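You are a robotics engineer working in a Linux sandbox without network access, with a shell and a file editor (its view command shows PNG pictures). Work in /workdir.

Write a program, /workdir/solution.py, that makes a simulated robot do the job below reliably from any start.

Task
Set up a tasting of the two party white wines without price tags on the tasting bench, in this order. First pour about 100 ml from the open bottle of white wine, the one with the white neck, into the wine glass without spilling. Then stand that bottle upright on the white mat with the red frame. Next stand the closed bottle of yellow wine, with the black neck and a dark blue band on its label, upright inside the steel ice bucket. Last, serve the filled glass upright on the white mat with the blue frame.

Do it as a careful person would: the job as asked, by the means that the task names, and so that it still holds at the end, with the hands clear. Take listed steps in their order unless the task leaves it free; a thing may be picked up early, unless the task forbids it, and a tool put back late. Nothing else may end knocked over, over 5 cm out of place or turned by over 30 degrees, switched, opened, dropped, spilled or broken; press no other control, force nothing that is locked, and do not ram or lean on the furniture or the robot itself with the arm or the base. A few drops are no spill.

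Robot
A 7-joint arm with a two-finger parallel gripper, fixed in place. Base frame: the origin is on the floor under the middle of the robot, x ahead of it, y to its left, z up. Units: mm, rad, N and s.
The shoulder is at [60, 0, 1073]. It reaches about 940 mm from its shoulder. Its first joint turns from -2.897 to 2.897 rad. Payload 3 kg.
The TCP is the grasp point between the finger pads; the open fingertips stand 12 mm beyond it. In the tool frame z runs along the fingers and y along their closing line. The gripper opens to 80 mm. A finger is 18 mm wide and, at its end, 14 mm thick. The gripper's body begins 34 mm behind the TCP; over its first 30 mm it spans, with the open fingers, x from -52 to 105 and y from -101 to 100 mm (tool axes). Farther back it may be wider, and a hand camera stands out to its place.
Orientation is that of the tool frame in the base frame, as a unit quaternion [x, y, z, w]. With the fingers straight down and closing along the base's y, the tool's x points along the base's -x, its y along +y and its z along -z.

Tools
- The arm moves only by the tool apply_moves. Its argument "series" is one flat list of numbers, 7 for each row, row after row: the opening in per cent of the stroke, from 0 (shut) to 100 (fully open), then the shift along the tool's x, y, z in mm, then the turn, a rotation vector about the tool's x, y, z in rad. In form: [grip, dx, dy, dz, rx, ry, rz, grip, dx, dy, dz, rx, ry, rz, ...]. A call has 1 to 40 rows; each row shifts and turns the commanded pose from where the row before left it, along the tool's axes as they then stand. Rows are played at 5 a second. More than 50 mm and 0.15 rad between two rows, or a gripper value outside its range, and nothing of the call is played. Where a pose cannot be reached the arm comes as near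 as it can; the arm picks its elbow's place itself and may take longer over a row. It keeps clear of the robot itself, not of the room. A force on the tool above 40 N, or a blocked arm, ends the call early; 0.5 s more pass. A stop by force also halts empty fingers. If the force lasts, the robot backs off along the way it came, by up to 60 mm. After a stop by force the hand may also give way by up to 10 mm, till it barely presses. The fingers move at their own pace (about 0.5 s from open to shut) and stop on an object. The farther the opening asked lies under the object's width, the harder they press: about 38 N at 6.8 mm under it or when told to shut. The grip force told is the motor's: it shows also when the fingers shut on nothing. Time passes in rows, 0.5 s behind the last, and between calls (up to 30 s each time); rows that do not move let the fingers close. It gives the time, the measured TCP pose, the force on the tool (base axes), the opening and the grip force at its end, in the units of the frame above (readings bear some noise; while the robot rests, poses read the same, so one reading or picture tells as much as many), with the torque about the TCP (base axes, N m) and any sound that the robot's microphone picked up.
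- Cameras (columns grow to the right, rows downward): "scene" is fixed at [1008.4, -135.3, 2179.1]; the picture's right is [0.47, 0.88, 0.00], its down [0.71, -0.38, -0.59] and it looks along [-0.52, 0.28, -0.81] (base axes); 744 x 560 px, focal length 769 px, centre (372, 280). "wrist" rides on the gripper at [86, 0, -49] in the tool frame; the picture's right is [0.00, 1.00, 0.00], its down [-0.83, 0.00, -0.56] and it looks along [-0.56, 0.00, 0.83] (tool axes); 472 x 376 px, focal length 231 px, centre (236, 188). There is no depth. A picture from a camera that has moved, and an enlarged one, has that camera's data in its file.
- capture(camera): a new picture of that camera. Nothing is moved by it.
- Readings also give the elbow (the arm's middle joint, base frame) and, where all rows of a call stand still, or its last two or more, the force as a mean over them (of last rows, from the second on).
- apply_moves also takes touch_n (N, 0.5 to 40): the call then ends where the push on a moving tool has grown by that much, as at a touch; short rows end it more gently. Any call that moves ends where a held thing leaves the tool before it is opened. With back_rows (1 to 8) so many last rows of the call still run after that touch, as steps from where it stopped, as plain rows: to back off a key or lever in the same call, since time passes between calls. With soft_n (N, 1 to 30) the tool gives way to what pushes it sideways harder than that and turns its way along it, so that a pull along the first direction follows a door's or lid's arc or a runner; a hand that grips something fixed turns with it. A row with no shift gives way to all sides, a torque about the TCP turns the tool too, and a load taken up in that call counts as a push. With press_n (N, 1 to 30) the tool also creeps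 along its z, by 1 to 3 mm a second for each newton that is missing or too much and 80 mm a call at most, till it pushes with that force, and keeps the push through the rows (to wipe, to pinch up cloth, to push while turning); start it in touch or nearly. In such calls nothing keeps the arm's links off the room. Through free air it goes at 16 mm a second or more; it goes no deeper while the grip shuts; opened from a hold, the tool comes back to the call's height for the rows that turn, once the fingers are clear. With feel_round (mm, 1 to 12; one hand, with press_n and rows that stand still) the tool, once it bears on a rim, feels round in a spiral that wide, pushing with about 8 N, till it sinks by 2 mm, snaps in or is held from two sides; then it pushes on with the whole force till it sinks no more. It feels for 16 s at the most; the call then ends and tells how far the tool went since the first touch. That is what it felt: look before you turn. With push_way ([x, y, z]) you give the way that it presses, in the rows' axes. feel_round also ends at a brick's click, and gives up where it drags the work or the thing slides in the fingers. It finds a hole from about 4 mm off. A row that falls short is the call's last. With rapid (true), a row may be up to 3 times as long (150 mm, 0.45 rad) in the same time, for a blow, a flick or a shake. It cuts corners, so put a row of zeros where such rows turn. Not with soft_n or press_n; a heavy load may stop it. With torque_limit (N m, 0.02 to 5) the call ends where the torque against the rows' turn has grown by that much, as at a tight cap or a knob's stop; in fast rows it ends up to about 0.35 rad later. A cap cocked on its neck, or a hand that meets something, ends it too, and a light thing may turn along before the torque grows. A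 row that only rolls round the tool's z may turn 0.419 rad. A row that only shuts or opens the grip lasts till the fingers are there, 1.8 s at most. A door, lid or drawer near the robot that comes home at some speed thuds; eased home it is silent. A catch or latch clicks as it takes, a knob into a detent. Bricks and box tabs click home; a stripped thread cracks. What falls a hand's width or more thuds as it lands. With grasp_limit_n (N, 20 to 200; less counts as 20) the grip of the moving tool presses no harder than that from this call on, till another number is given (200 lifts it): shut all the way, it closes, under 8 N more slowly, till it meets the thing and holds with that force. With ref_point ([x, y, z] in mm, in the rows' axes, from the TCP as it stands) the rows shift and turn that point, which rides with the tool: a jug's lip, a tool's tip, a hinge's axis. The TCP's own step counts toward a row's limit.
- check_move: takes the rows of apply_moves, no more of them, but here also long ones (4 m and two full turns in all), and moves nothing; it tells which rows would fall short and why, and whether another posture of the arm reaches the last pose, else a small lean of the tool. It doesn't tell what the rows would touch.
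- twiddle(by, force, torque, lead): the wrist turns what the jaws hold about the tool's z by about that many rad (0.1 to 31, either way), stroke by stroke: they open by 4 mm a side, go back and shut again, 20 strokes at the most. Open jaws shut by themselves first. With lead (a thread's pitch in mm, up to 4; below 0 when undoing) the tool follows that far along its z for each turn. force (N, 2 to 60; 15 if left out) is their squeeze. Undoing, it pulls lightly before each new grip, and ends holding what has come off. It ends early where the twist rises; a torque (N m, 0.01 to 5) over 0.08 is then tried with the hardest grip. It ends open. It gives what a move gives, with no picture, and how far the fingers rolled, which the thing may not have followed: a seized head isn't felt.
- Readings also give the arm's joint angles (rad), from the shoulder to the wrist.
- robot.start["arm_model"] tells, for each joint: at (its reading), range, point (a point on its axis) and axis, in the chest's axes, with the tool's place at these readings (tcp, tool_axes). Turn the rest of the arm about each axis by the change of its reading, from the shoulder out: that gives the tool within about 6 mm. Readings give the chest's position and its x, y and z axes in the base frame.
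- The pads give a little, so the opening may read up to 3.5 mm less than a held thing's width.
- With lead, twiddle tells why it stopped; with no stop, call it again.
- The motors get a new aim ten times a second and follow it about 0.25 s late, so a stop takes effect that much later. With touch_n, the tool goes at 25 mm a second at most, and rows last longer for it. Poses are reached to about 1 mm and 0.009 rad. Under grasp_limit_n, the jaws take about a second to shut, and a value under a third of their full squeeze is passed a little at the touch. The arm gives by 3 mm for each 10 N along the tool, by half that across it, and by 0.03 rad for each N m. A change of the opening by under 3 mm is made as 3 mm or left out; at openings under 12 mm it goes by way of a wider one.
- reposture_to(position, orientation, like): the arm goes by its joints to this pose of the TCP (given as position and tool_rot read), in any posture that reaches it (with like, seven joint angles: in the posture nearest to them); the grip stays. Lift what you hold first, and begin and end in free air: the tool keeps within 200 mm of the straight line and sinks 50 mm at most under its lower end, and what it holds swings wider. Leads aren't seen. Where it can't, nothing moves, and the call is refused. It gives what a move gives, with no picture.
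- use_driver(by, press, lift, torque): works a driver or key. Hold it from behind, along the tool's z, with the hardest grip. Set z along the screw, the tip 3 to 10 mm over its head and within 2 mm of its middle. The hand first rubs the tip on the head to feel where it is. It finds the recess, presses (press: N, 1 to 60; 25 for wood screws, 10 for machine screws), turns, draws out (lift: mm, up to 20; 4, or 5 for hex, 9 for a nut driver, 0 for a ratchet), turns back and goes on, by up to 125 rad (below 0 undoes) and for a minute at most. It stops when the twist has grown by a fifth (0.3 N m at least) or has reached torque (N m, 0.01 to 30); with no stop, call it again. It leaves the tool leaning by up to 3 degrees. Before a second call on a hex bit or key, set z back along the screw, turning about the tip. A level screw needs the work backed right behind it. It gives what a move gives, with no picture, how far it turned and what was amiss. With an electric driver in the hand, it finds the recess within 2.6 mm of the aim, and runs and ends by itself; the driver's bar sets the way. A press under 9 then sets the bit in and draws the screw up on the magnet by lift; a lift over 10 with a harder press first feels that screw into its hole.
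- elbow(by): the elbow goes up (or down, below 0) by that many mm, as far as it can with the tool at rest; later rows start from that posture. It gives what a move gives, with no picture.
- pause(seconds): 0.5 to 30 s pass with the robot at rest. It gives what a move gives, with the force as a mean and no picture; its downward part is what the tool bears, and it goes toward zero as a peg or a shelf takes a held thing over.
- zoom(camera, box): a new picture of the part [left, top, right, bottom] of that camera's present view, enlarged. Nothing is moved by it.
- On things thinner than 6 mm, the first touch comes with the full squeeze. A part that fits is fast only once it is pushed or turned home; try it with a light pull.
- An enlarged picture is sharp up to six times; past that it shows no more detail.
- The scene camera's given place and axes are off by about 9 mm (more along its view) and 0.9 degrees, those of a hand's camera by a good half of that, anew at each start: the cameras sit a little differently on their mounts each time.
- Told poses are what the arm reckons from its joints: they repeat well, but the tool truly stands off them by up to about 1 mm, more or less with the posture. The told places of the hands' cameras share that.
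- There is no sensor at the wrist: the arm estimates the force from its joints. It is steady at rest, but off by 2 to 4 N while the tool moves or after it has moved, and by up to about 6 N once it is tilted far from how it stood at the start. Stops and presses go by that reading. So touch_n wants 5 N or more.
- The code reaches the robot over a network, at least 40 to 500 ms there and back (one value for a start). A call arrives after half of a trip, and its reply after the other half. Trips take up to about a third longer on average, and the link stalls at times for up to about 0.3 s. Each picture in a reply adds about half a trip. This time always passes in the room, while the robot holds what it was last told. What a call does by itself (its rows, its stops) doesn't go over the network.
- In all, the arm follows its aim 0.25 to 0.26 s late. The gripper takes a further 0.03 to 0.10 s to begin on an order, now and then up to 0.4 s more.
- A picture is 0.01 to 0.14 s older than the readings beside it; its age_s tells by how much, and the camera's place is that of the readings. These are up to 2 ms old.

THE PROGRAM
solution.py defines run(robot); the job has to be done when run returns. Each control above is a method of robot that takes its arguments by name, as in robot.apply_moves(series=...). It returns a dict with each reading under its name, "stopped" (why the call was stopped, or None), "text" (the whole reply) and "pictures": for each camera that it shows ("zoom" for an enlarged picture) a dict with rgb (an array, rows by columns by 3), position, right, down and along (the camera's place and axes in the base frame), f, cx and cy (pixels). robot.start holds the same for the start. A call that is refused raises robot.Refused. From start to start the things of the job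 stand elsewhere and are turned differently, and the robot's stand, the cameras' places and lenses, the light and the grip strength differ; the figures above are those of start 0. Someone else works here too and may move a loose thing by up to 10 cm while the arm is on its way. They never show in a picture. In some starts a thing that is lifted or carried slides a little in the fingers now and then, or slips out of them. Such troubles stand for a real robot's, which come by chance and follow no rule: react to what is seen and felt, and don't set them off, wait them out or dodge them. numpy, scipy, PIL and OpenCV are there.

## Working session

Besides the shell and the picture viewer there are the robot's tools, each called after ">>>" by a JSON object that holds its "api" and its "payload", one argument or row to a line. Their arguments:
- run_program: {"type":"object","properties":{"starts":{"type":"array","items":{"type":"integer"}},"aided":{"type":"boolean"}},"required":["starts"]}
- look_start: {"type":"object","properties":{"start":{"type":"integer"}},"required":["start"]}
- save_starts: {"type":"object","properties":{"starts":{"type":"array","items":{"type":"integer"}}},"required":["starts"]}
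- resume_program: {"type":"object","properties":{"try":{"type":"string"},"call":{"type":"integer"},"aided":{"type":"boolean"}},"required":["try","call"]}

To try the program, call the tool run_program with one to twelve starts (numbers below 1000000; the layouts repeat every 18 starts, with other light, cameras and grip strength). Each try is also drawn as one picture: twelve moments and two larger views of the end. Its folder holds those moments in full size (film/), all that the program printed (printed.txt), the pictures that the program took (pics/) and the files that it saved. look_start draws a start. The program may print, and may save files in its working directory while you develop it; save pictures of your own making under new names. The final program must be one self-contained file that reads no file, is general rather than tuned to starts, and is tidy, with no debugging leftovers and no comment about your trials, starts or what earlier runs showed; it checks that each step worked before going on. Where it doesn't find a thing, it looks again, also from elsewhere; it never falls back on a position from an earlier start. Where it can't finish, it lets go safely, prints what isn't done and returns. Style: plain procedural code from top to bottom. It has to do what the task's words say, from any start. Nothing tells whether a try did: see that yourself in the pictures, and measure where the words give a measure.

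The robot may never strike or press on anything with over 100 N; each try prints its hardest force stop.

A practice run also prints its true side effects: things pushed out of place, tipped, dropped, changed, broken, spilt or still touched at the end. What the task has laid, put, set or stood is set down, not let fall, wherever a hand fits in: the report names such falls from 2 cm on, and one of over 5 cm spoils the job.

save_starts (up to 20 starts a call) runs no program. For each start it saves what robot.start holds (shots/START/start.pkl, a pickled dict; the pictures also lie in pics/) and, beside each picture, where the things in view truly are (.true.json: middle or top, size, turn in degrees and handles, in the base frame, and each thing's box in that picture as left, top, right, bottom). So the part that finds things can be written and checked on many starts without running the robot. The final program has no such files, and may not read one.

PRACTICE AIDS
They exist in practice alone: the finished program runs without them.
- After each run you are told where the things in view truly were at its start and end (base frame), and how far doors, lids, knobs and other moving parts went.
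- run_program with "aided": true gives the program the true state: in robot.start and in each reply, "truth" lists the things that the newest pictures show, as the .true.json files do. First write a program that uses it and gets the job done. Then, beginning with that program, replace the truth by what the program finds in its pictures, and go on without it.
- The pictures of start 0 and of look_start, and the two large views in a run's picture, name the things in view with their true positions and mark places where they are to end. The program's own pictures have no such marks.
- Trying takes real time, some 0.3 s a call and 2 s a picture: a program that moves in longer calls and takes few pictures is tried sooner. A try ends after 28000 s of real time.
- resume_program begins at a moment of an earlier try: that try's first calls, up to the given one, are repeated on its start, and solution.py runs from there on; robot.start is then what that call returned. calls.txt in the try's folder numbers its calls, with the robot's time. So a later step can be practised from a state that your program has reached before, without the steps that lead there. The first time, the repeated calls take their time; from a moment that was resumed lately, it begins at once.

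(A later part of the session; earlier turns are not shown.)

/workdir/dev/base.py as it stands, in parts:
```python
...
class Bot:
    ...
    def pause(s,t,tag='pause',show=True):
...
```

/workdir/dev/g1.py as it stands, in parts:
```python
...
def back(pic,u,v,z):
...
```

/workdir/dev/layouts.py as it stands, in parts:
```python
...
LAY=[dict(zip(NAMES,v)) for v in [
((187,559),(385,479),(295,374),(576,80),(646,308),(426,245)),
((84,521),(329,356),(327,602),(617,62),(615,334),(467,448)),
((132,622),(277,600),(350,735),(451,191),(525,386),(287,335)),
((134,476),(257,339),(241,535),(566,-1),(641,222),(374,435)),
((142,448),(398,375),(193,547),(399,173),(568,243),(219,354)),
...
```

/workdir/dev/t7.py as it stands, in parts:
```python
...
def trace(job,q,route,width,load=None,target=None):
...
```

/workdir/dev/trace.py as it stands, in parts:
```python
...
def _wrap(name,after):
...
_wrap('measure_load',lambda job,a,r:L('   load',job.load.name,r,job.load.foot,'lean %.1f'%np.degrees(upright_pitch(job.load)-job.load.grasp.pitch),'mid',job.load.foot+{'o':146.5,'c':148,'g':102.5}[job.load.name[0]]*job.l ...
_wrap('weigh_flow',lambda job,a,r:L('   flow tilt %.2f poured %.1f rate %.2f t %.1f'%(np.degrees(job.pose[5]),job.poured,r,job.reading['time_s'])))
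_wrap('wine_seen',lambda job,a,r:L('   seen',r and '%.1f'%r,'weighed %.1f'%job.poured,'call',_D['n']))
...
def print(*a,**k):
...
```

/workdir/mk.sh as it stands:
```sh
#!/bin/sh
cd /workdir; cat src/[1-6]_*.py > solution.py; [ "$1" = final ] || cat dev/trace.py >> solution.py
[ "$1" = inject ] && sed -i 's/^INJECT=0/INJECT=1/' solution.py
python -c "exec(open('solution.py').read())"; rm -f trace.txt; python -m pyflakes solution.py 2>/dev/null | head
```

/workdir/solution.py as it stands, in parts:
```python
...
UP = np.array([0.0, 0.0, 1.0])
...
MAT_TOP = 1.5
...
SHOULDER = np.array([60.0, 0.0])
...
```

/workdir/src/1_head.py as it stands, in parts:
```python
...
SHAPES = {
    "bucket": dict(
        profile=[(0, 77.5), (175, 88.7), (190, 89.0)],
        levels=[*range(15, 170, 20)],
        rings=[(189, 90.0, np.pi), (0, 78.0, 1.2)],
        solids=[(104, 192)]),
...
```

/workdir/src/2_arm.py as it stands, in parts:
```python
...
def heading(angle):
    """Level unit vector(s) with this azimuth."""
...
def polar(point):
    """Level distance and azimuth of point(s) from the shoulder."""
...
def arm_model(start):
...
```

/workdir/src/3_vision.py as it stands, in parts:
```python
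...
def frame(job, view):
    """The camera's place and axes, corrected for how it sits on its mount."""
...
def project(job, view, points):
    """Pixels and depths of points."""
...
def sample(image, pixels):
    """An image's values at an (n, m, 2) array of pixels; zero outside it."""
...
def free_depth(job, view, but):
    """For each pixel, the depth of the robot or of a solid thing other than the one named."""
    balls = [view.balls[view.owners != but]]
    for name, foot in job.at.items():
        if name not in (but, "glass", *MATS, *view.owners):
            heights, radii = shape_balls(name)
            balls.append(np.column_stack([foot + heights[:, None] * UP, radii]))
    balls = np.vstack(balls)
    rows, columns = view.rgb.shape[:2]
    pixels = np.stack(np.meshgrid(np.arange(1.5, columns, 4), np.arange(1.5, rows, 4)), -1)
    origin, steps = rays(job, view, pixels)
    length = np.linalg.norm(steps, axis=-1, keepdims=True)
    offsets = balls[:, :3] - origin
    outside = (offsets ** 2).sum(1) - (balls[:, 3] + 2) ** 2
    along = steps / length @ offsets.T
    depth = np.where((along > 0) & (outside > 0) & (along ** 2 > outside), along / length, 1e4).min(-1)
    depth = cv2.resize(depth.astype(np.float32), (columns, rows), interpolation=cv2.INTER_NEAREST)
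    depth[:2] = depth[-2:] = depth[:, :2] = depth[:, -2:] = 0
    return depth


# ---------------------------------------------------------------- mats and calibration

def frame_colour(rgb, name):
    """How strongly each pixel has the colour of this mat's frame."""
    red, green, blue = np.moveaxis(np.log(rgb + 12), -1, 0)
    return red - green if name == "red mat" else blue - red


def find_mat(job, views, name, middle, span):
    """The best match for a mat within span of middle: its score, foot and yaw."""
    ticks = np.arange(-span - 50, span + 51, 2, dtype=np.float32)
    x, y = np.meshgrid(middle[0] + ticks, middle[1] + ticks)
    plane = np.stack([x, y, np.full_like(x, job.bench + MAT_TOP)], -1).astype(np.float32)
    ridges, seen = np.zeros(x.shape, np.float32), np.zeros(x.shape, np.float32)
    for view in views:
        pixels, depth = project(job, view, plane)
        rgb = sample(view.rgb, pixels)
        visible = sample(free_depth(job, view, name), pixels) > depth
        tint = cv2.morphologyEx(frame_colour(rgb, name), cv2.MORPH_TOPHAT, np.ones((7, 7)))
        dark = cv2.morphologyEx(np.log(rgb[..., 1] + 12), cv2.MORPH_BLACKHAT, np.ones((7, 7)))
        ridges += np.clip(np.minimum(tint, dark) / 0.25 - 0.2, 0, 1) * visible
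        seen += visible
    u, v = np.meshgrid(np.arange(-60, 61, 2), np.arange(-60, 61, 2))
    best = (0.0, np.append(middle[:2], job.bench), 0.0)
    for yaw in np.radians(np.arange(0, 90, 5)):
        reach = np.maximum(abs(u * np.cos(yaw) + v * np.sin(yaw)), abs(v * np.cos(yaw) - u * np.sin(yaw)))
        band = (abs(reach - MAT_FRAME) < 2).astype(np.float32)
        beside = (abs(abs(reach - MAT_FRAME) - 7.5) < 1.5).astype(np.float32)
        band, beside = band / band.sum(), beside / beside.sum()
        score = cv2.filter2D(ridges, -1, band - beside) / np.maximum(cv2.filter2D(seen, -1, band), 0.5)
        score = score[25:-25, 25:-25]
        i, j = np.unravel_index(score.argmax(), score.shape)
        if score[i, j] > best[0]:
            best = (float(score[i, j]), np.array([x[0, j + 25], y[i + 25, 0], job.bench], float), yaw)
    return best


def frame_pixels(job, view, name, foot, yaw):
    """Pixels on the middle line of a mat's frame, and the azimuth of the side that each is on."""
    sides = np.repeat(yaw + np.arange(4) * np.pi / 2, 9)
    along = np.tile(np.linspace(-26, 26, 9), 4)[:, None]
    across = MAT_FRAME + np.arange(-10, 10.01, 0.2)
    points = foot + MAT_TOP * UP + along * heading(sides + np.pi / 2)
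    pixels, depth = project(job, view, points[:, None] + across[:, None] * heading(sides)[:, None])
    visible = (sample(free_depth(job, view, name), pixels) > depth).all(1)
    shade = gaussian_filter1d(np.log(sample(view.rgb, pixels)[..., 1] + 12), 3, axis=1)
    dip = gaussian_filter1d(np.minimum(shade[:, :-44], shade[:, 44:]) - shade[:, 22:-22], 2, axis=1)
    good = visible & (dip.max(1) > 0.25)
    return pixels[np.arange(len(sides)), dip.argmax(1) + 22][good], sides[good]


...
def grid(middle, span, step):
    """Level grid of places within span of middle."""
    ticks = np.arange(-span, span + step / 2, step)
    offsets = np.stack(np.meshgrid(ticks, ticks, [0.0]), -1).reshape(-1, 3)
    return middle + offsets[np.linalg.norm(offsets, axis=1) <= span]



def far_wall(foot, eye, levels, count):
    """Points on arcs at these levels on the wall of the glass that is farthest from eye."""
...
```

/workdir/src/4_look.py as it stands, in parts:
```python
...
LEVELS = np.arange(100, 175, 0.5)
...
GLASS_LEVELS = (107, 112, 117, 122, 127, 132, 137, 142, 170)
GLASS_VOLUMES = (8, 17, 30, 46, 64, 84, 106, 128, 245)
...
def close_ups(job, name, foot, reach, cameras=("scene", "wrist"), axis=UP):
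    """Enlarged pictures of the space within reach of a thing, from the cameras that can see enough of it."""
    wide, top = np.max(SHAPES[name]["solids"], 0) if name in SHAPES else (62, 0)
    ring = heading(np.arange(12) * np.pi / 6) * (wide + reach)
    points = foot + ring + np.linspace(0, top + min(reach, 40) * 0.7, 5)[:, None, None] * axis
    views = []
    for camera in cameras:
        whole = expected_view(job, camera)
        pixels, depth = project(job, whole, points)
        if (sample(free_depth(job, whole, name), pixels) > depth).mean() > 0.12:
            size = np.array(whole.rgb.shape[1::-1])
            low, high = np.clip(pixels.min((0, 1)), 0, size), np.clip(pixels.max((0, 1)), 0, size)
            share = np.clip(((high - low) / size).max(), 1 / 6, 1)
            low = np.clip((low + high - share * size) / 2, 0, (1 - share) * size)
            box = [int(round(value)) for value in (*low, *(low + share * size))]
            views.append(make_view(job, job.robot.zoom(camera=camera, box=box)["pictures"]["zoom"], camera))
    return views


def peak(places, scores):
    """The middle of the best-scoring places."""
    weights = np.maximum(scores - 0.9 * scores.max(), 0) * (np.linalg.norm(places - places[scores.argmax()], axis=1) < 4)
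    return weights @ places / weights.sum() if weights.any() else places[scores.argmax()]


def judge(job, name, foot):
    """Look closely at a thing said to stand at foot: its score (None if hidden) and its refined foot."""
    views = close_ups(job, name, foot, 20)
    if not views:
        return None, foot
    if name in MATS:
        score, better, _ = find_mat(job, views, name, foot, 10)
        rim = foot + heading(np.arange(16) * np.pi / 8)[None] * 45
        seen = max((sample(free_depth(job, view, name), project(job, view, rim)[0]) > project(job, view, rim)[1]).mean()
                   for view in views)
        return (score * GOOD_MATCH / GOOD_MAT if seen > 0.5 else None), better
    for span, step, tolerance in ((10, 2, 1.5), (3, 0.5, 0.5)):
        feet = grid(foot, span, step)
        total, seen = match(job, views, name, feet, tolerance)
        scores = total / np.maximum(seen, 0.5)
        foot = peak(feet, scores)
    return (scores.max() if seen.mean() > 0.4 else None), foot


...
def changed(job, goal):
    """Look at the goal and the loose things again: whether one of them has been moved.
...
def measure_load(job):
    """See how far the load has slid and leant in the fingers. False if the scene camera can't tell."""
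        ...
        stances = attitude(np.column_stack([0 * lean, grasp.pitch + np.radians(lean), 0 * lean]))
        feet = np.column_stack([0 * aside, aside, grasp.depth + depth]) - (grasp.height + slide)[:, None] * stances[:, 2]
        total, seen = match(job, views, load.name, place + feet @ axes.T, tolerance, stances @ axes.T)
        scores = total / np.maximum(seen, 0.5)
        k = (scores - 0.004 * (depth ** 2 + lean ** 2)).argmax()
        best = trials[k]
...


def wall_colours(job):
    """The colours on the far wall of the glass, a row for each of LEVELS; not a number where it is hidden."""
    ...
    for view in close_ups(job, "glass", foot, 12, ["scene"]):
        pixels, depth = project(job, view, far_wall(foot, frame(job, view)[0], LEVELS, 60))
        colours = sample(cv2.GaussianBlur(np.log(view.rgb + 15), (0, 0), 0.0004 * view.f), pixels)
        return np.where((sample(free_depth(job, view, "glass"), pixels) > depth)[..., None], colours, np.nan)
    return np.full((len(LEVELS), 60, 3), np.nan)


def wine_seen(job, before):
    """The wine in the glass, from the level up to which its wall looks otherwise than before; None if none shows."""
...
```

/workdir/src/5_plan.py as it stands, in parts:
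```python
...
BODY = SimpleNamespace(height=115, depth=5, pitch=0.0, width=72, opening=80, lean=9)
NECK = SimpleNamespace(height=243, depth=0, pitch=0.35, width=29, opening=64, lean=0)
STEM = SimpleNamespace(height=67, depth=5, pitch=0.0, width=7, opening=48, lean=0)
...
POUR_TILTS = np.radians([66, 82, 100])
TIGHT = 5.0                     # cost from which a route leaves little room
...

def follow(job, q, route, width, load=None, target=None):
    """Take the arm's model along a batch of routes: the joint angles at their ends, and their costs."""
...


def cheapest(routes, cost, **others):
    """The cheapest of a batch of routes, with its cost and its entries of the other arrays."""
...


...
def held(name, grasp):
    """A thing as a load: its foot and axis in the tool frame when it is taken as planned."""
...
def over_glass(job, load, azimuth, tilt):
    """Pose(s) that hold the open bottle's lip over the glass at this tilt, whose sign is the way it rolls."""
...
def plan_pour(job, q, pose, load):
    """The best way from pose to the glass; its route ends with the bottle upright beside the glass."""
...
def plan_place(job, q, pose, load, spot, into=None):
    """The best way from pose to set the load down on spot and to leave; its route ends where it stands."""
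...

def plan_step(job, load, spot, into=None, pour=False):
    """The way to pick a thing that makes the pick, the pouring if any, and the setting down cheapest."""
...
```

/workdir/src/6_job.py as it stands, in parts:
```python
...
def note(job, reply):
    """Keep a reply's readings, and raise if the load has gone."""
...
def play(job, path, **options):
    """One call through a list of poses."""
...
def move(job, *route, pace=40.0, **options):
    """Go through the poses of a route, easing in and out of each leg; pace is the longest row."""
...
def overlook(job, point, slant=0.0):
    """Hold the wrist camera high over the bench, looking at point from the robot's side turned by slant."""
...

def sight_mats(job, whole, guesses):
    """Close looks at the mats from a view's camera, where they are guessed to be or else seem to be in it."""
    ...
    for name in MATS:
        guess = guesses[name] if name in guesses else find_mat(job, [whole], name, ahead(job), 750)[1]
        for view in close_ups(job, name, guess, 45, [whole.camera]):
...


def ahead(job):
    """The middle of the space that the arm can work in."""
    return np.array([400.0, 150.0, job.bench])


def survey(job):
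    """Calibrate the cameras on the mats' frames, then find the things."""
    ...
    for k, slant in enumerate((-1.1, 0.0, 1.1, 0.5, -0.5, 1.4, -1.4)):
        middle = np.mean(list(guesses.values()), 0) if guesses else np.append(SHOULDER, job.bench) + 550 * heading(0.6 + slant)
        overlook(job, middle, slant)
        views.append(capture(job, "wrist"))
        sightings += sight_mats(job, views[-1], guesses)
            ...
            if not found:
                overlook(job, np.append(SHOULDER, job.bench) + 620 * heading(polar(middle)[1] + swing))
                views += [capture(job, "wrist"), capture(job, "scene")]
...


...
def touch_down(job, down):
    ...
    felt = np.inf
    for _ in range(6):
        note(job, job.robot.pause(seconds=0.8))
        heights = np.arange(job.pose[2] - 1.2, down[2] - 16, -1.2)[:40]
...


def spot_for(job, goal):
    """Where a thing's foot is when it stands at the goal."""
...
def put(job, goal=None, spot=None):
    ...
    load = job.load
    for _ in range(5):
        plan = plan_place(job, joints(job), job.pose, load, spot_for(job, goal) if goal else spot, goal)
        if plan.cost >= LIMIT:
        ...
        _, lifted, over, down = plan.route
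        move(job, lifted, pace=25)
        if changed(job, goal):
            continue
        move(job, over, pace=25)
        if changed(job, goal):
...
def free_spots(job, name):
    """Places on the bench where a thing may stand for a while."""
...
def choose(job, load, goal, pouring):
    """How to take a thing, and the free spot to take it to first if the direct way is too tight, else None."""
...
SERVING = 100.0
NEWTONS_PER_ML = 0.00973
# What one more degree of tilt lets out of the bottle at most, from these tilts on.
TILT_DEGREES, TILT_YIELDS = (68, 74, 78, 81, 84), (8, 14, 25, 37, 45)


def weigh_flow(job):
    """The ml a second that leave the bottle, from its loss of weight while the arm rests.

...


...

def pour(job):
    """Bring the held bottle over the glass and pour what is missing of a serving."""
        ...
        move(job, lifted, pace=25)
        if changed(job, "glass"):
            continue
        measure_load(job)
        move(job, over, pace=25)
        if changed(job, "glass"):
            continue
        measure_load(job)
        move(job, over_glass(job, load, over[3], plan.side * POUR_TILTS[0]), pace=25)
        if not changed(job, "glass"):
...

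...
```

View /workdir/pics/a.png

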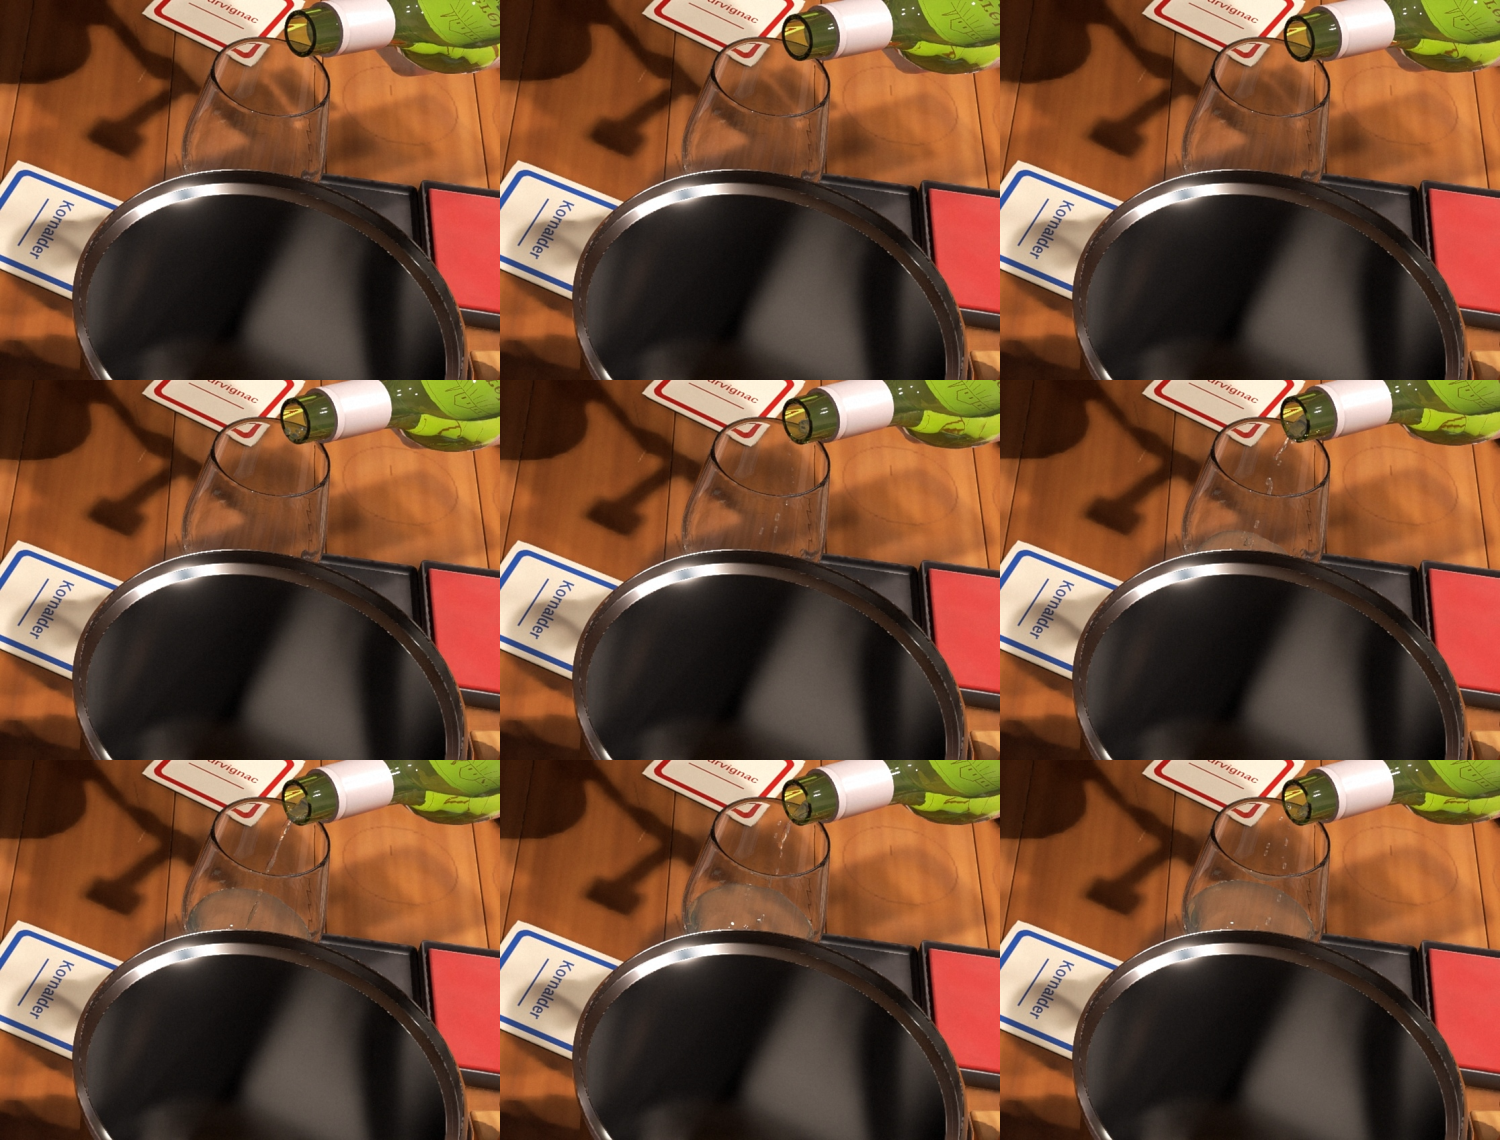

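```bash
cd /workdir && python - <<'E'
import re
p='src/4_look.py'; s=open(p).read()
old=s[s.index('def wine_seen(job, before):'):]
new='''def wine_seen(job, change):
    """The wine in the glass, from the level up to which its wall's colours have changed.

    None if no level shows, or one that is far from what has been poured.
    """
    visible = np.isfinite(change[..., 0])
    change = np.nan_to_num(change)
    shade = change.mean(-1)
    strength = np.clip((np.linalg.norm(change - shade[..., None], axis=-1) + abs(shade) / 4) / 0.12, 0, 1)
    rows = strength.sum(1) / np.maximum(visible.sum(1), 1)
    steps = np.correlate(rows, np.repeat([1, 0, -1], [12, 1, 12]) / 12, "valid")
    k = steps.argmax()
    if steps[k] < 0.25 or rows[:k + 12].mean() < 0.45 or visible[k:].sum(1)[:45].min() < 15:
        return None
    seen = np.interp(LEVELS[k + 12], GLASS_LEVELS, GLASS_VOLUMES)
    return seen if -45 < seen - job.poured < 70 else None
'''
open(p,'w').write(s.replace(old,new))
p='src/6_job.py'; s=open(p).read()
old=s[s.index('def weigh_flow(job):'):s.index('def pour(job):')]
new='''def watch_flow(job, empty, began):
    """The ml a second that leave the bottle, from its loss of weight while the arm rests.

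    The force reading jumps whenever the arm stirs, so only readings with a steady level force count.
    If the glass is seen to be about to hold a serving, the rise of its level tells the flow at once.
    """
    steady = []
    for _ in range(12):
        reply = note(job, job.robot.pause(seconds=0.5))
        now = np.array([*reply["mean force"], reply["time_s"]])
        steady = [then for then in steady if np.linalg.norm(then[:2] - now[:2]) < 0.09] + [now]
        if len(steady) > 2 and steady[-1][3] - steady[0][3] > 3.0:
            break
        seen = wine_seen(job, wall_colours(job) - empty) if job.poured > SERVING / 2 else None
        if seen is not None:
            flow = (seen - job.poured) / (reply["time_s"] - began)
            if seen + AFTER_RUN * flow > SERVING - 2:
                return flow
    _, _, weights, times = np.array(steady).T
    return np.polyfit(times, weights, 1)[0] / NEWTONS_PER_ML if len(steady) > 2 else 0.0


def dose(job, azimuth, side):
    """From the first tilt, tip the bottle on in steps until the glass holds a serving; then tip it back.

    The level in the glass counts where it shows, else the weight that the bottle has lost.
    """
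    empty = wall_colours(job)
    tilt, flow, amount = POUR_TILTS[0], 0.0, 0.0
    while tilt < POUR_TILTS[-1] and job.poured + AFTER_RUN * flow < SERVING - 5:
        began = job.reading["time_s"]
        missing = min(SERVING - job.poured - 4 * flow, 45)
        if missing > 3:
            tilt += np.radians(min(missing / np.interp(np.degrees(tilt) + 0.5, TILT_DEGREES, TILT_YIELDS), 3))
            play(job, [over_glass(job, job.load, azimuth, side * tilt)])
        trickle, flow = max(amount, 0), watch_flow(job, empty, began)
        amount = flow * (job.reading["time_s"] - began)
        if job.poured or flow > 2.0:
            job.poured += amount if job.poured else amount + trickle
        colours = wall_colours(job)
        job.poured = wine_seen(job, colours - empty) or job.poured
        if not job.poured:
            empty = colours
    job.poured += AFTER_RUN * max(flow, 0)
    play(job, [over_glass(job, job.load, azimuth, side * angle) for angle in tilt - np.radians([4, 8, 12, 15])])
    note(job, job.robot.pause(seconds=1.5))


'''
s=s.replace(old,new).replace("NEWTONS_PER_ML = 0.00973\n","NEWTONS_PER_ML = 0.00973\nAFTER_RUN = 1.5                 # seconds that the wine runs on until the bottle is tipped back\n")
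open(p,'w').write(s)
p='dev/trace.py'; s=open(p).read().replace("_wrap('weigh_flow'","_wrap('watch_flow'"); open(p,'w').write(s)
E
grep -E "^   (load|INHAND|choose)" runs/019_start{59,61}/trace.txt | cut -d: -f2- | cut -c1-170; grep -n -B12 -A6 "Setback" runs/019_start59/trace.txt | grep -v "^[0-9]*-#" | cut -c1-150
```

```text
   choose open bottle red mat total 4.2 rel -53 spot None
   INHAND open bottle [31.3 -0.3  2.7] tilt 0
   INHAND open bottle [29.  -0.6  7.3] tilt 6
   load open bottle True [-119.5   -0.    -5.5] lean -5.0 mid [26.4  0.   7.3] true [29.  -0.6  7.3] call 70
   load open bottle True [-116.4    0.    -6.7] lean -5.8 mid [29.4  0.   8. ] true [29.  -0.6  7.3] call 76
   load open bottle True [-112.3    0.    -7.3] lean -6.2 mid [33.3  0.   8.6] true [29.  -0.6  7.3] call 81
   load open bottle True [-123.    -0.     2.9] lean -1.0 mid [23.5  0.   5.4] true [29.  -0.6  7.3] call 152
   load open bottle True [-121.2    0.   -10.3] lean -6.5 mid [24.3  0.   6.3] true [29.  -0.6  7.3] call 159
   INHAND open bottle [28.2 -0.   8.8] tilt 1
   choose open bottle red mat total 1.1 rel -82 spot None
   INHAND open bottle [-92.4   0.2  30.7] tilt 0
   INHAND open bottle [-97.   -0.2  32.5] tilt 1
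   load open bottle True [-234.8    0.    84.2] lean 0.0 mid [-97.2   0.   34. ] true [-97.   -0.2  32.5] call 234
   load open bottle True [-234.8    0.    84.2] lean 0.0 mid [-97.2   0.   34. ] true [-97.   -0.2  32.5] call 242
   INHAND open bottle [-97.9   1.5  31.8] tilt 1
   choose closed bottle bucket total 1.2 rel -75 spot None
   choose closed bottle bucket total 1.2 rel -68 spot None
   INHAND closed bottle [-89.3  -0.7  31.3] tilt 0
   INHAND closed bottle [-110.     0.3   39.8] tilt 0
   load closed bottle True [-248.9   -0.    92.4] lean 0.0 mid [-109.9    0.    41.6] true [-110.     0.3   39.8] call 291
   load closed bottle True [-243.3   -0.    88.8] lean 0.0 mid [-104.3    0.    38.1] true [-110.     0.3   39.8] call 296
   choose glass blue mat total 1.5 rel -45 spot None
   choose glass blue mat total 1.5 rel -53 spot None
   INHAND glass [34.5 -0.1  2.4] tilt 0
   load glass True [-69.   -0.    3.5] lean -0.0 mid [33.5  0.   3.5] true [34.5 -0.1  2.4] call 349
   load glass True [-69.   -0.    3.5] lean -0.0 mid [33.5  0.   3.5] true [34.5 -0.1  2.4] call 353
   choose open bottle red mat total 2.6 rel -82 spot None
   INHAND open bottle [31.3  0.   5.9] tilt 0
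   load open bottle False [-115.    0.    5.] lean -0.0 mid [31.5  0.   5. ] true [31.3  0.   5.9] call 62
   load open bottle True [-112.     0.     5.5] lean 0.2 mid [34.5  0.   4.8] true [31.3  0.   5.9] call 67
   load open bottle True [-120.     0.     4.5] lean 0.5 mid [26.5  0.   3.3] true [31.3  0.   5.9] call 72
   INHAND open bottle [30.4 -1.6  5.8] tilt 86
   INHAND open bottle [31.9  0.9  6.3] tilt 0
   load open bottle False [-120.     0.     4.5] lean 0.5 mid [26.5  0.   3.3] true [31.9  0.9  6.3] call 172
   load open bottle True [-113.     0.     5.5] lean 0.2 mid [33.5  0.   4.9] true [31.9  0.9  6.3] call 178
   choose closed bottle bucket total 1.8 rel -68 spot None
   choose closed bottle bucket total 1.4 rel -75 spot None
   INHAND closed bottle [-88.2  -0.   33.3] tilt 0
   INHAND closed bottle [-87.9  -0.5  35.3] tilt 1
   INHAND closed bottle [-88.4   1.3  35. ] tilt 1
   load closed bottle True [-224.5    0.    83.5] lean 0.0 mid [-85.5   0.   32.7] true [-88.4   1.3  35. ] call 230
   load closed bottle True [-226.4    0.    84.1] lean 0.0 mid [-87.4   0.   33.4] true [-88.4   1.3  35. ] call 240
   choose glass blue mat total 1.9 rel -30 spot None
   choose glass blue mat total 4.1 rel -53 spot None
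   INHAND glass [35.8 -0.1  4.7] tilt 0
   load glass True [-66.   0.   5.] lean -0.0 mid [36.5  0.   5. ] true [35.8 -0.1  4.7] call 287
   load glass True [-66.   0.   5.] lean -0.0 mid [36.5  0.   5. ] true [35.8 -0.1  4.7] call 291
117-   flow tilt -81.93 poured 92.8 rate 0.37 t 165.7
118-   seen 99.4 weighed 95.0 call 136
122->> bring ['open bottle', 'red mat'] call 139
123-INJECT red mat [403.4 711.9 930. ] -> [458.9 632.  930. ]
124->> put ['red mat'] call 139
125:PRINT Setback: no room to set the open bottle down.
126->> free_hand [] call 139
128->> park [] call 140
129->> put [] call 140
131-   judge bucket call 143 sw 0.67 [649.1 394.3 930. ] err [1.1 1.3]
```

```bash
cd /workdir && cat dev/t5.py dev/layouts.py; nproc
```

```text
import sys,glob,pickle,time
for f in ('1_head','2_arm','3_vision','5_plan'): exec(open(f'src/{f}.py').read())
exec(open('dev/layouts.py').read())
np.set_printoptions(precision=2,suppress=True,linewidth=190)
s=pickle.load(open('shots/0/start.pkl','rb'))
def mk(k):
    return SimpleNamespace(arm=arm_model(s),bench=930.,at={n:np.array([*p,930.]) for n,p in LAY[k].items()},load=None,eye=np.array(pickle.load(open(f'shots/{k}/start.pkl','rb'))['pictures']['scene']['position']))
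def rel(p,f): return int(round(np.degrees((p[3]-polar(f)[1]+np.pi)%(2*np.pi)-np.pi)))
def show(job,name,grasp,goal,pour):
    load=held(name,grasp); l=p=plan_step(job,load,job.at[goal],goal,pour); o=f'[{p.q[2]:.1f}] {rel(p.route[-1],job.at[name])}:{p.cost:.1f}'
    if pour:
        l=plan_pour(job,l.q,l.route[-1],load); qq=follow(job,l.q[None],[l.route[-1][None],*[over_glass(job,load,l.route[-1][3],l.side*t)[None] for t in POUR_TILTS[:2]]],72,load)[0]; o+=f' hid{hidden_share(job,qq,load)[0]:.1f}'; o+=f' P{rel(l.route[-1],job.at["glass"])},{l.side},{l.route[2][2]-930:.0f}:{l.cost:.1f}'
    l=plan_place(job,l.q,l.route[-1],load,job.at[goal],goal); o+=f' >{rel(l.route[-1],job.at[goal])},{l.route[2][2]-930:.0f}:{l.cost:.1f}'
    if pour and l.cost>TIGHT: o+=' N'+show(job,name,NECK,goal,False)
    return o
if __name__=='__main__':
  for k in range(18):
    job=mk(k); t=time.time(); out=[]
    for name,g,goal,pour in (('open bottle',BODY,'red mat',True),('closed bottle',NECK,'bucket',False),('glass',STEM,'blue mat',False))[:int(sys.argv[1])]:
        out.append(show(job,name,g,goal,pour)); job.at[name]=job.at[goal]
    print(k,' | '.join(out),'%.1fs'%(time.time()-t))
NAMES=['open bottle','glass','red mat','closed bottle','bucket','blue mat']
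LAY=[dict(zip(NAMES,v)) for v in [
((187,559),(385,479),(295,374),(576,80),(646,308),(426,245)),
((84,521),(329,356),(327,602),(617,62),(615,334),(467,448)),
((132,622),(277,600),(350,735),(451,191),(525,386),(287,335)),
((134,476),(257,339),(241,535),(566,-1),(641,222),(374,435)),
((142,448),(398,375),(193,547),(399,173),(568,243),(219,354)),
((227,592),(383,553),(403,711),(538,197),(648,393),(443,443)),
((180,520),(334,404),(257,689),(500,228),(649,395),(414,470)),
((73,573),(425,435),(214,643),(397,167),(532,330),(315,390)),
((47,518),(143,595),(274,682),(308,233),(501,362),(199,375)),
((216,532),(329,459),(409,659),(495,197),(659,334),(305,327)),
((192,542),(410,556),(273,648),(602,141),(639,397),(391,401)),
((604,240),(508,131),(705,310),(496,-295),(751,-209),(560,-49)),
((124,539),(223,440),(254,682),(507,103),(588,378),(293,349)),
((81,571),(426,493),(352,636),(607,91),(573,319),(378,280)),
((115,593),(188,482),(296,716),(563,194),(610,426),(401,486)),
((154,560),(252,477),(308,607),(442,179),(630,390),(320,336)),
((112,608),(246,512),(250,720),(494,242),(602,403),(356,296)),
((176,715),(147,533),(299,670),(339,218),(491,372),(215,393))]]
2
```

```bash
cd /workdir && cat > dev/mc.py <<'E'
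import sys,glob,pickle,time
exec(''.join(open(f).read() for f in sorted(glob.glob('src/[1-6]_*.py'))))
exec(open('dev/layouts.py').read())
s=pickle.load(open('shots/0/start.pkl','rb'))
def mk(k):
    job=SimpleNamespace(arm=arm_model(s),bench=930.,at={n:np.array([*p,930.]) for n,p in LAY[k].items()},load=None,eye=np.array(pickle.load(open(f'shots/{k}/start.pkl','rb'))['pictures']['scene']['position']))
    feet=[job.at[n] for n in SHAPES if n!='bucket']; job.spots=[(a+b)/2 for i,a in enumerate(feet) for b in feet[i:]]
    return job
R={'open bottle':38,'closed bottle':38,'glass':40,'bucket':100,'red mat':55,'blue mat':55}
def step(job,name,g,goal,pour):
    load=held(name,g); out=''
    for _ in range(3):
        try: plan,stage=choose(job,load,goal,pour)
        except Trouble: return out+'FAIL'
        if stage is None: break
        job.at[name]=stage; out+='S%.0f,'%plan.total
    out+='%.0f'%plan.total
    if pour:
        l=plan_pour(job,plan.q,plan.route[-1],load)
        c=plan_place(job,l.q,l.route[-1],load,spot_for(job,goal),goal).cost
        if c>TIGHT:
            spots=[job.at[name],*free_spots(job,name)]; cs=[plan_place(job,l.q,l.route[-1],load,sp).cost for sp in spots]
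            out+='p%.0f'%min(cs); job.at[name]=spots[int(np.argmin(cs))]
            out+='N'+step(job,name,NECK,goal,False)
    job.at[name]=job.at[goal]
    return out
for seed in range(int(sys.argv[1]),int(sys.argv[2])):
    rng=np.random.default_rng(seed); k=seed%18; job=mk(k); t=time.time()
    name=['open bottle','closed bottle','glass','glass','open bottle','bucket','red mat','blue mat'][rng.integers(8)]
    for _ in range(99):
        p=job.at[name]+heading(rng.uniform(0,6.283))*rng.uniform(40,100)
        if all(np.linalg.norm(p-f)>R[name]+R[n]+15 for n,f in job.at.items() if n!=name): break
    d=p-job.at[name]; job.at[name]=p
    near=min((np.linalg.norm(p-f)-R[name]-R[n],n) for n,f in job.at.items() if n!=name)
    out=[step(job,*a) for a in (('open bottle',BODY,'red mat',True),('closed bottle',NECK,'bucket',False),('glass',STEM,'blue mat',False))]
    print(seed,k,name,d[:2].round(),'r%.0f'%polar(p)[0],'gap %.0f %s'%near,'|',' | '.join(out),'%.0fs'%(time.time()-t),flush=True)
E
export OMP_NUM_THREADS=1 OPENBLAS_NUM_THREADS=1; (timeout 560 python dev/mc.py 0 72 > /tmp/mc1.txt & timeout 560 python dev/mc.py 72 144 > /tmp/mc2.txt; wait); cat /tmp/mc1.txt /tmp/mc2.txt | wc -l; cat /tmp/mc1.txt /tmp/mc2.txt | grep -E "FAIL|\| [0-9S,pN]*[1-9][0-9]"
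```

```text
144
0 0 red mat [-5. 42.] r475 gap 19 glass | 3 | 2 | FAIL 6s
61 7 glass [60. 55.] r649 gap 27 bucket | 3 | 1 | FAIL 7s
125 17 glass [-63.   3.] r536 gap 99 blue mat | 10p3N1 | 1 | 1 5s
```

```bash
cd /workdir && ./mk.sh final; awk 'length>120{print FILENAME":"FNR": "length}' src/*.py; python -m pyflakes solution.py; python -m pycodestyle --max-line-length=120 solution.py 2>&1 | head; for f in $(grep -o "^def [a-z_]*" solution.py | cut -c5-) $(grep -oE "^[A-Z_]+" solution.py); do c=$(grep -cw $f solution.py); [ $c -lt 2 ] && echo unused $f; done; wc solution.py; ls runs/019_start61 runs/019_start61/pics | head -30
```

```text
src/4_look.py:57: 121
src/4_look.py:150: 121
src/6_job.py:119: 127
python3.13: No module named pycodestyle
unused run
unused L
 1200  7650 58819 solution.py
runs/019_start61:
calls.txt
film
film.png
pics
printed.txt
solution.py
trace.txt
views.pkl

runs/019_start61/pics:
000_scene.json
000_scene.png
000_wrist.json
000_wrist.png
001_wrist.json
001_wrist.png
002_scene.json
002_scene.png
003_zoom.json
003_zoom.png
004_zoom.json
004_zoom.png
006_wrist.json
006_wrist.png
007_zoom.json
007_zoom.png
009_zoom.json
009_zoom.png
012_wrist.json
python3.13: No module named pyflakes
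```

```bash
cd /workdir && python - <<'E'
def sub(p,a,b):
    s=open(p).read(); assert s.count(a)==1,(p,a,s.count(a)); open(p,'w').write(s.replace(a,b))
sub('src/4_look.py','''    weights = np.maximum(scores - 0.9 * scores.max(), 0) * (np.linalg.norm(places - places[scores.argmax()], axis=1) < 4)
    return weights @ places / weights.sum() if weights.any() else places[scores.argmax()]
''','''    best = places[scores.argmax()]
    weights = np.maximum(scores - 0.9 * scores.max(), 0) * (np.linalg.norm(places - best, axis=1) < 4)
    return weights @ places / weights.sum() if weights.any() else best
''')
sub('src/4_look.py','''        feet = np.column_stack([0 * aside, aside, grasp.depth + depth]) - (grasp.height + slide)[:, None] * stances[:, 2]
''','''        feet = np.column_stack([0 * aside, aside, grasp.depth + depth])
        feet -= (grasp.height + slide)[:, None] * stances[:, 2]
''')
sub('src/4_look.py','''def wall_colours(job):''','''def slid(job):
    """Look at the load: whether it has slid so far that its way has to be planned anew."""
    foot = job.load.foot
    return measure_load(job) and np.linalg.norm(job.load.foot - foot) > 15


def wall_colours(job):''')
sub('src/4_look.py','''        rim = foot + heading(np.arange(16) * np.pi / 8)[None] * 45
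        seen = max((sample(free_depth(job, view, name), project(job, view, rim)[0]) > project(job, view, rim)[1]).mean()
                   for view in views)
''','''        rim = foot + heading(np.arange(16) * np.pi / 8)[None] * 45
        seen = max(in_sight(job, view, name, rim).mean() for view in views)
''')
sub('src/4_look.py','''        pixels, depth = project(job, whole, points)
        if (sample(free_depth(job, whole, name), pixels) > depth).mean() > 0.12:
            size = np.array(whole.rgb.shape[1::-1])
''','''        if in_sight(job, whole, name, points).mean() > 0.12:
            pixels, size = project(job, whole, points)[0], np.array(whole.rgb.shape[1::-1])
''')
sub('src/4_look.py','''        pixels, depth = project(job, view, far_wall(foot, frame(job, view)[0], LEVELS, 60))
        colours = sample(cv2.GaussianBlur(np.log(view.rgb + 15), (0, 0), 0.0004 * view.f), pixels)
        return np.where((sample(free_depth(job, view, "glass"), pixels) > depth)[..., None], colours, np.nan)
''','''        wall = far_wall(foot, frame(job, view)[0], LEVELS, 60)
        colours = sample(cv2.GaussianBlur(np.log(view.rgb + 15), (0, 0), 0.0004 * view.f), project(job, view, wall)[0])
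        return np.where(in_sight(job, view, "glass", wall)[..., None], colours, np.nan)
''')
sub('src/3_vision.py','''    return depth


# ---------------------------------------------------------------- mats''','''    return depth


def in_sight(job, view, name, points):
    """Which of an (n, m, 3) array of points on a thing the view shows."""
    pixels, depth = project(job, view, points)
    return sample(free_depth(job, view, name), pixels) > depth


# ---------------------------------------------------------------- mats''')
sub('src/3_vision.py','''        pixels, depth = project(job, view, plane)
        rgb = sample(view.rgb, pixels)
        visible = sample(free_depth(job, view, name), pixels) > depth
''','''        rgb, visible = sample(view.rgb, project(job, view, plane)[0]), in_sight(job, view, name, plane)
''')
sub('src/3_vision.py','''    points = foot + MAT_TOP * UP + along * heading(sides + np.pi / 2)
    pixels, depth = project(job, view, points[:, None] + across[:, None] * heading(sides)[:, None])
    visible = (sample(free_depth(job, view, name), pixels) > depth).all(1)
''','''    points = foot + MAT_TOP * UP + along * heading(sides + np.pi / 2)
    points = points[:, None] + across[:, None] * heading(sides)[:, None]
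    pixels, visible = project(job, view, points)[0], in_sight(job, view, name, points).all(1)
''')
sub('src/3_vision.py','''<= span]



def far_wall''','''<= span]


def far_wall''')
sub('src/6_job.py','''        middle = np.mean(list(guesses.values()), 0) if guesses else np.append(SHOULDER, job.bench) + 550 * heading(0.6 + slant)
        overlook(job, middle, slant)
''','''        overlook(job, np.mean(list(guesses.values()), 0) if guesses else on_bench(job, 0.6 + slant, 550), slant)
''')
sub('src/6_job.py','''overlook(job, np.append(SHOULDER, job.bench) + 620 * heading(polar(middle)[1] + swing))''','''overlook(job, on_bench(job, polar(middle)[1] + swing, 620))''')
sub('src/6_job.py','''def ahead(job):
    """The middle of the space that the arm can work in."""
    return np.array([400.0, 150.0, job.bench])


''','')
sub('src/6_job.py','''def sight_mats(job, whole, guesses):''','''def on_bench(job, azimuth, distance):
    """The point at the bench's height that lies this way from the shoulder."""
    return np.append(SHOULDER, job.bench) + distance * heading(azimuth)


def sight_mats(job, whole, guesses):''')
sub('src/6_job.py','find_mat(job, [whole], name, ahead(job), 750)[1]','find_mat(job, [whole], name, on_bench(job, 0.4, 370), 750)[1]')
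sub('src/6_job.py','''        move(job, lifted, pace=25)
        if changed(job, goal):
            continue
''','''        move(job, lifted, pace=25)
        if changed(job, goal) | slid(job):
            continue
''')
sub('src/6_job.py','''        if changed(job, "glass"):
            continue
        measure_load(job)
        move(job, over, pace=25)
        if changed(job, "glass"):
            continue
        measure_load(job)
''','''        if changed(job, "glass") | slid(job):
            continue
        move(job, over, pace=25)
        if changed(job, "glass") | slid(job):
            continue
''')
s=open('src/6_job.py').read(); open('src/6_job.py','w').write(s.replace('''    for _ in range(5):
        plan = plan_p''','''    for _ in range(6):
        plan = plan_p'''))
E
cat > dev/names.py <<'E'
import ast,builtins,symtable
src=open('solution.py').read(); top=symtable.symtable(src,'s','exec')
G={s.get_name() for s in top.get_symbols() if s.is_assigned() or s.is_imported() or s.is_namespace()}|set(dir(builtins))
used=set()
def walk(t):
    for s in t.get_symbols():
        if s.is_global() and s.is_referenced():
            used.add(s.get_name())
            if s.get_name() not in G: print('undefined',s.get_name(),t.get_name())
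    for c in t.get_children(): walk(c)
walk(top)
for f in [n for n in ast.walk(ast.parse(src)) if isinstance(n,ast.FunctionDef)]:
    st={n.id for n in ast.walk(f) if isinstance(n,ast.Name) and isinstance(n.ctx,ast.Store)}|{a.arg for a in f.args.args}
    ld={n.id for n in ast.walk(f) if isinstance(n,ast.Name) and isinstance(n.ctx,ast.Load)}
    if st-ld-{'_'}: print('unused local',f.name,st-ld-{'_'})
    sh=st&(G-set(dir(builtins)))
    if sh: print('shadows',f.name,sh)
print('unused global',G-set(dir(builtins))-used)
E
./mk.sh final; python dev/names.py; awk 'length>120{print FILENAME":"FNR": "length}' src/*.py; ./mk.sh
```

```text
shadows polar {'y'}
shadows find_mat {'y'}
shadows calibrate {'y'}
shadows follow {'play'}
shadows plan_step {'pick', 'pour'}
shadows misfit {'y'}
unused global {'run'}
```

```bash
cd /workdir && python - <<'E'
import re
p='src/5_plan.py'; s=open(p).read()
a=s.index('def follow('); b=s.index('def cheapest(')
s=s[:a]+re.sub(r'\bplay\b','slack',s[a:b])+s[b:]
a=s.index('def plan_step(')
head,body=s[:a],s[a:]
doc=body[body.index('"""'):body.index('"""\n')+4]
body=body.replace(doc,'@@DOC@@')
body=re.sub(r'\bpick\b','way',body); body=re.sub(r'\bpicks\b','ways',body); body=re.sub(r'\bpour\b','pouring',body)
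open(p,'w').write(head+body.replace('@@DOC@@',doc))
E
tail -18 src/5_plan.py; ./mk.sh final; python dev/names.py; ./mk.sh; OMP_NUM_THREADS=1 python dev/mc.py 1 3
```

```text
    return cheapest(route, across + lower + back + rise + (heights.max() - heights) / 150, q=q)


def plan_step(job, load, spot, into=None, pouring=False):
    """The way to pick a thing that makes the pick, the pouring if any, and the setting down cheapest."""
    ways = [plan_pick(job, load, side, swivel) for side in (-1, 1) for swivel in (0.0, 0.6, -0.6)]
    ways.sort(key=lambda way: way.cost)
    best = ways[0]
    for way in ways:
        way.total, last = way.cost, way
        if way is best or way.cost < min(best.total - 1, LIMIT):
            if pouring:
                last = plan_pour(job, last.q, last.route[-1], load)
                way.total += last.cost
            cost = plan_place(job, last.q, last.route[-1], load, spot, into).cost
            way.total += min(cost, TIGHT) if pouring else cost
            best = min(best, way, key=lambda plan: plan.total)
    return best
shadows polar {'y'}
shadows find_mat {'y'}
shadows calibrate {'y'}
shadows misfit {'y'}
unused global {'run'}
1 1 glass [ 46. -15.] r465 gap 46 blue mat | 3 | 2 | 2 4s
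2 2 red mat [-27.  85.] r861 gap 130 glass | 7p0N3 | 1 | 1 5s
```

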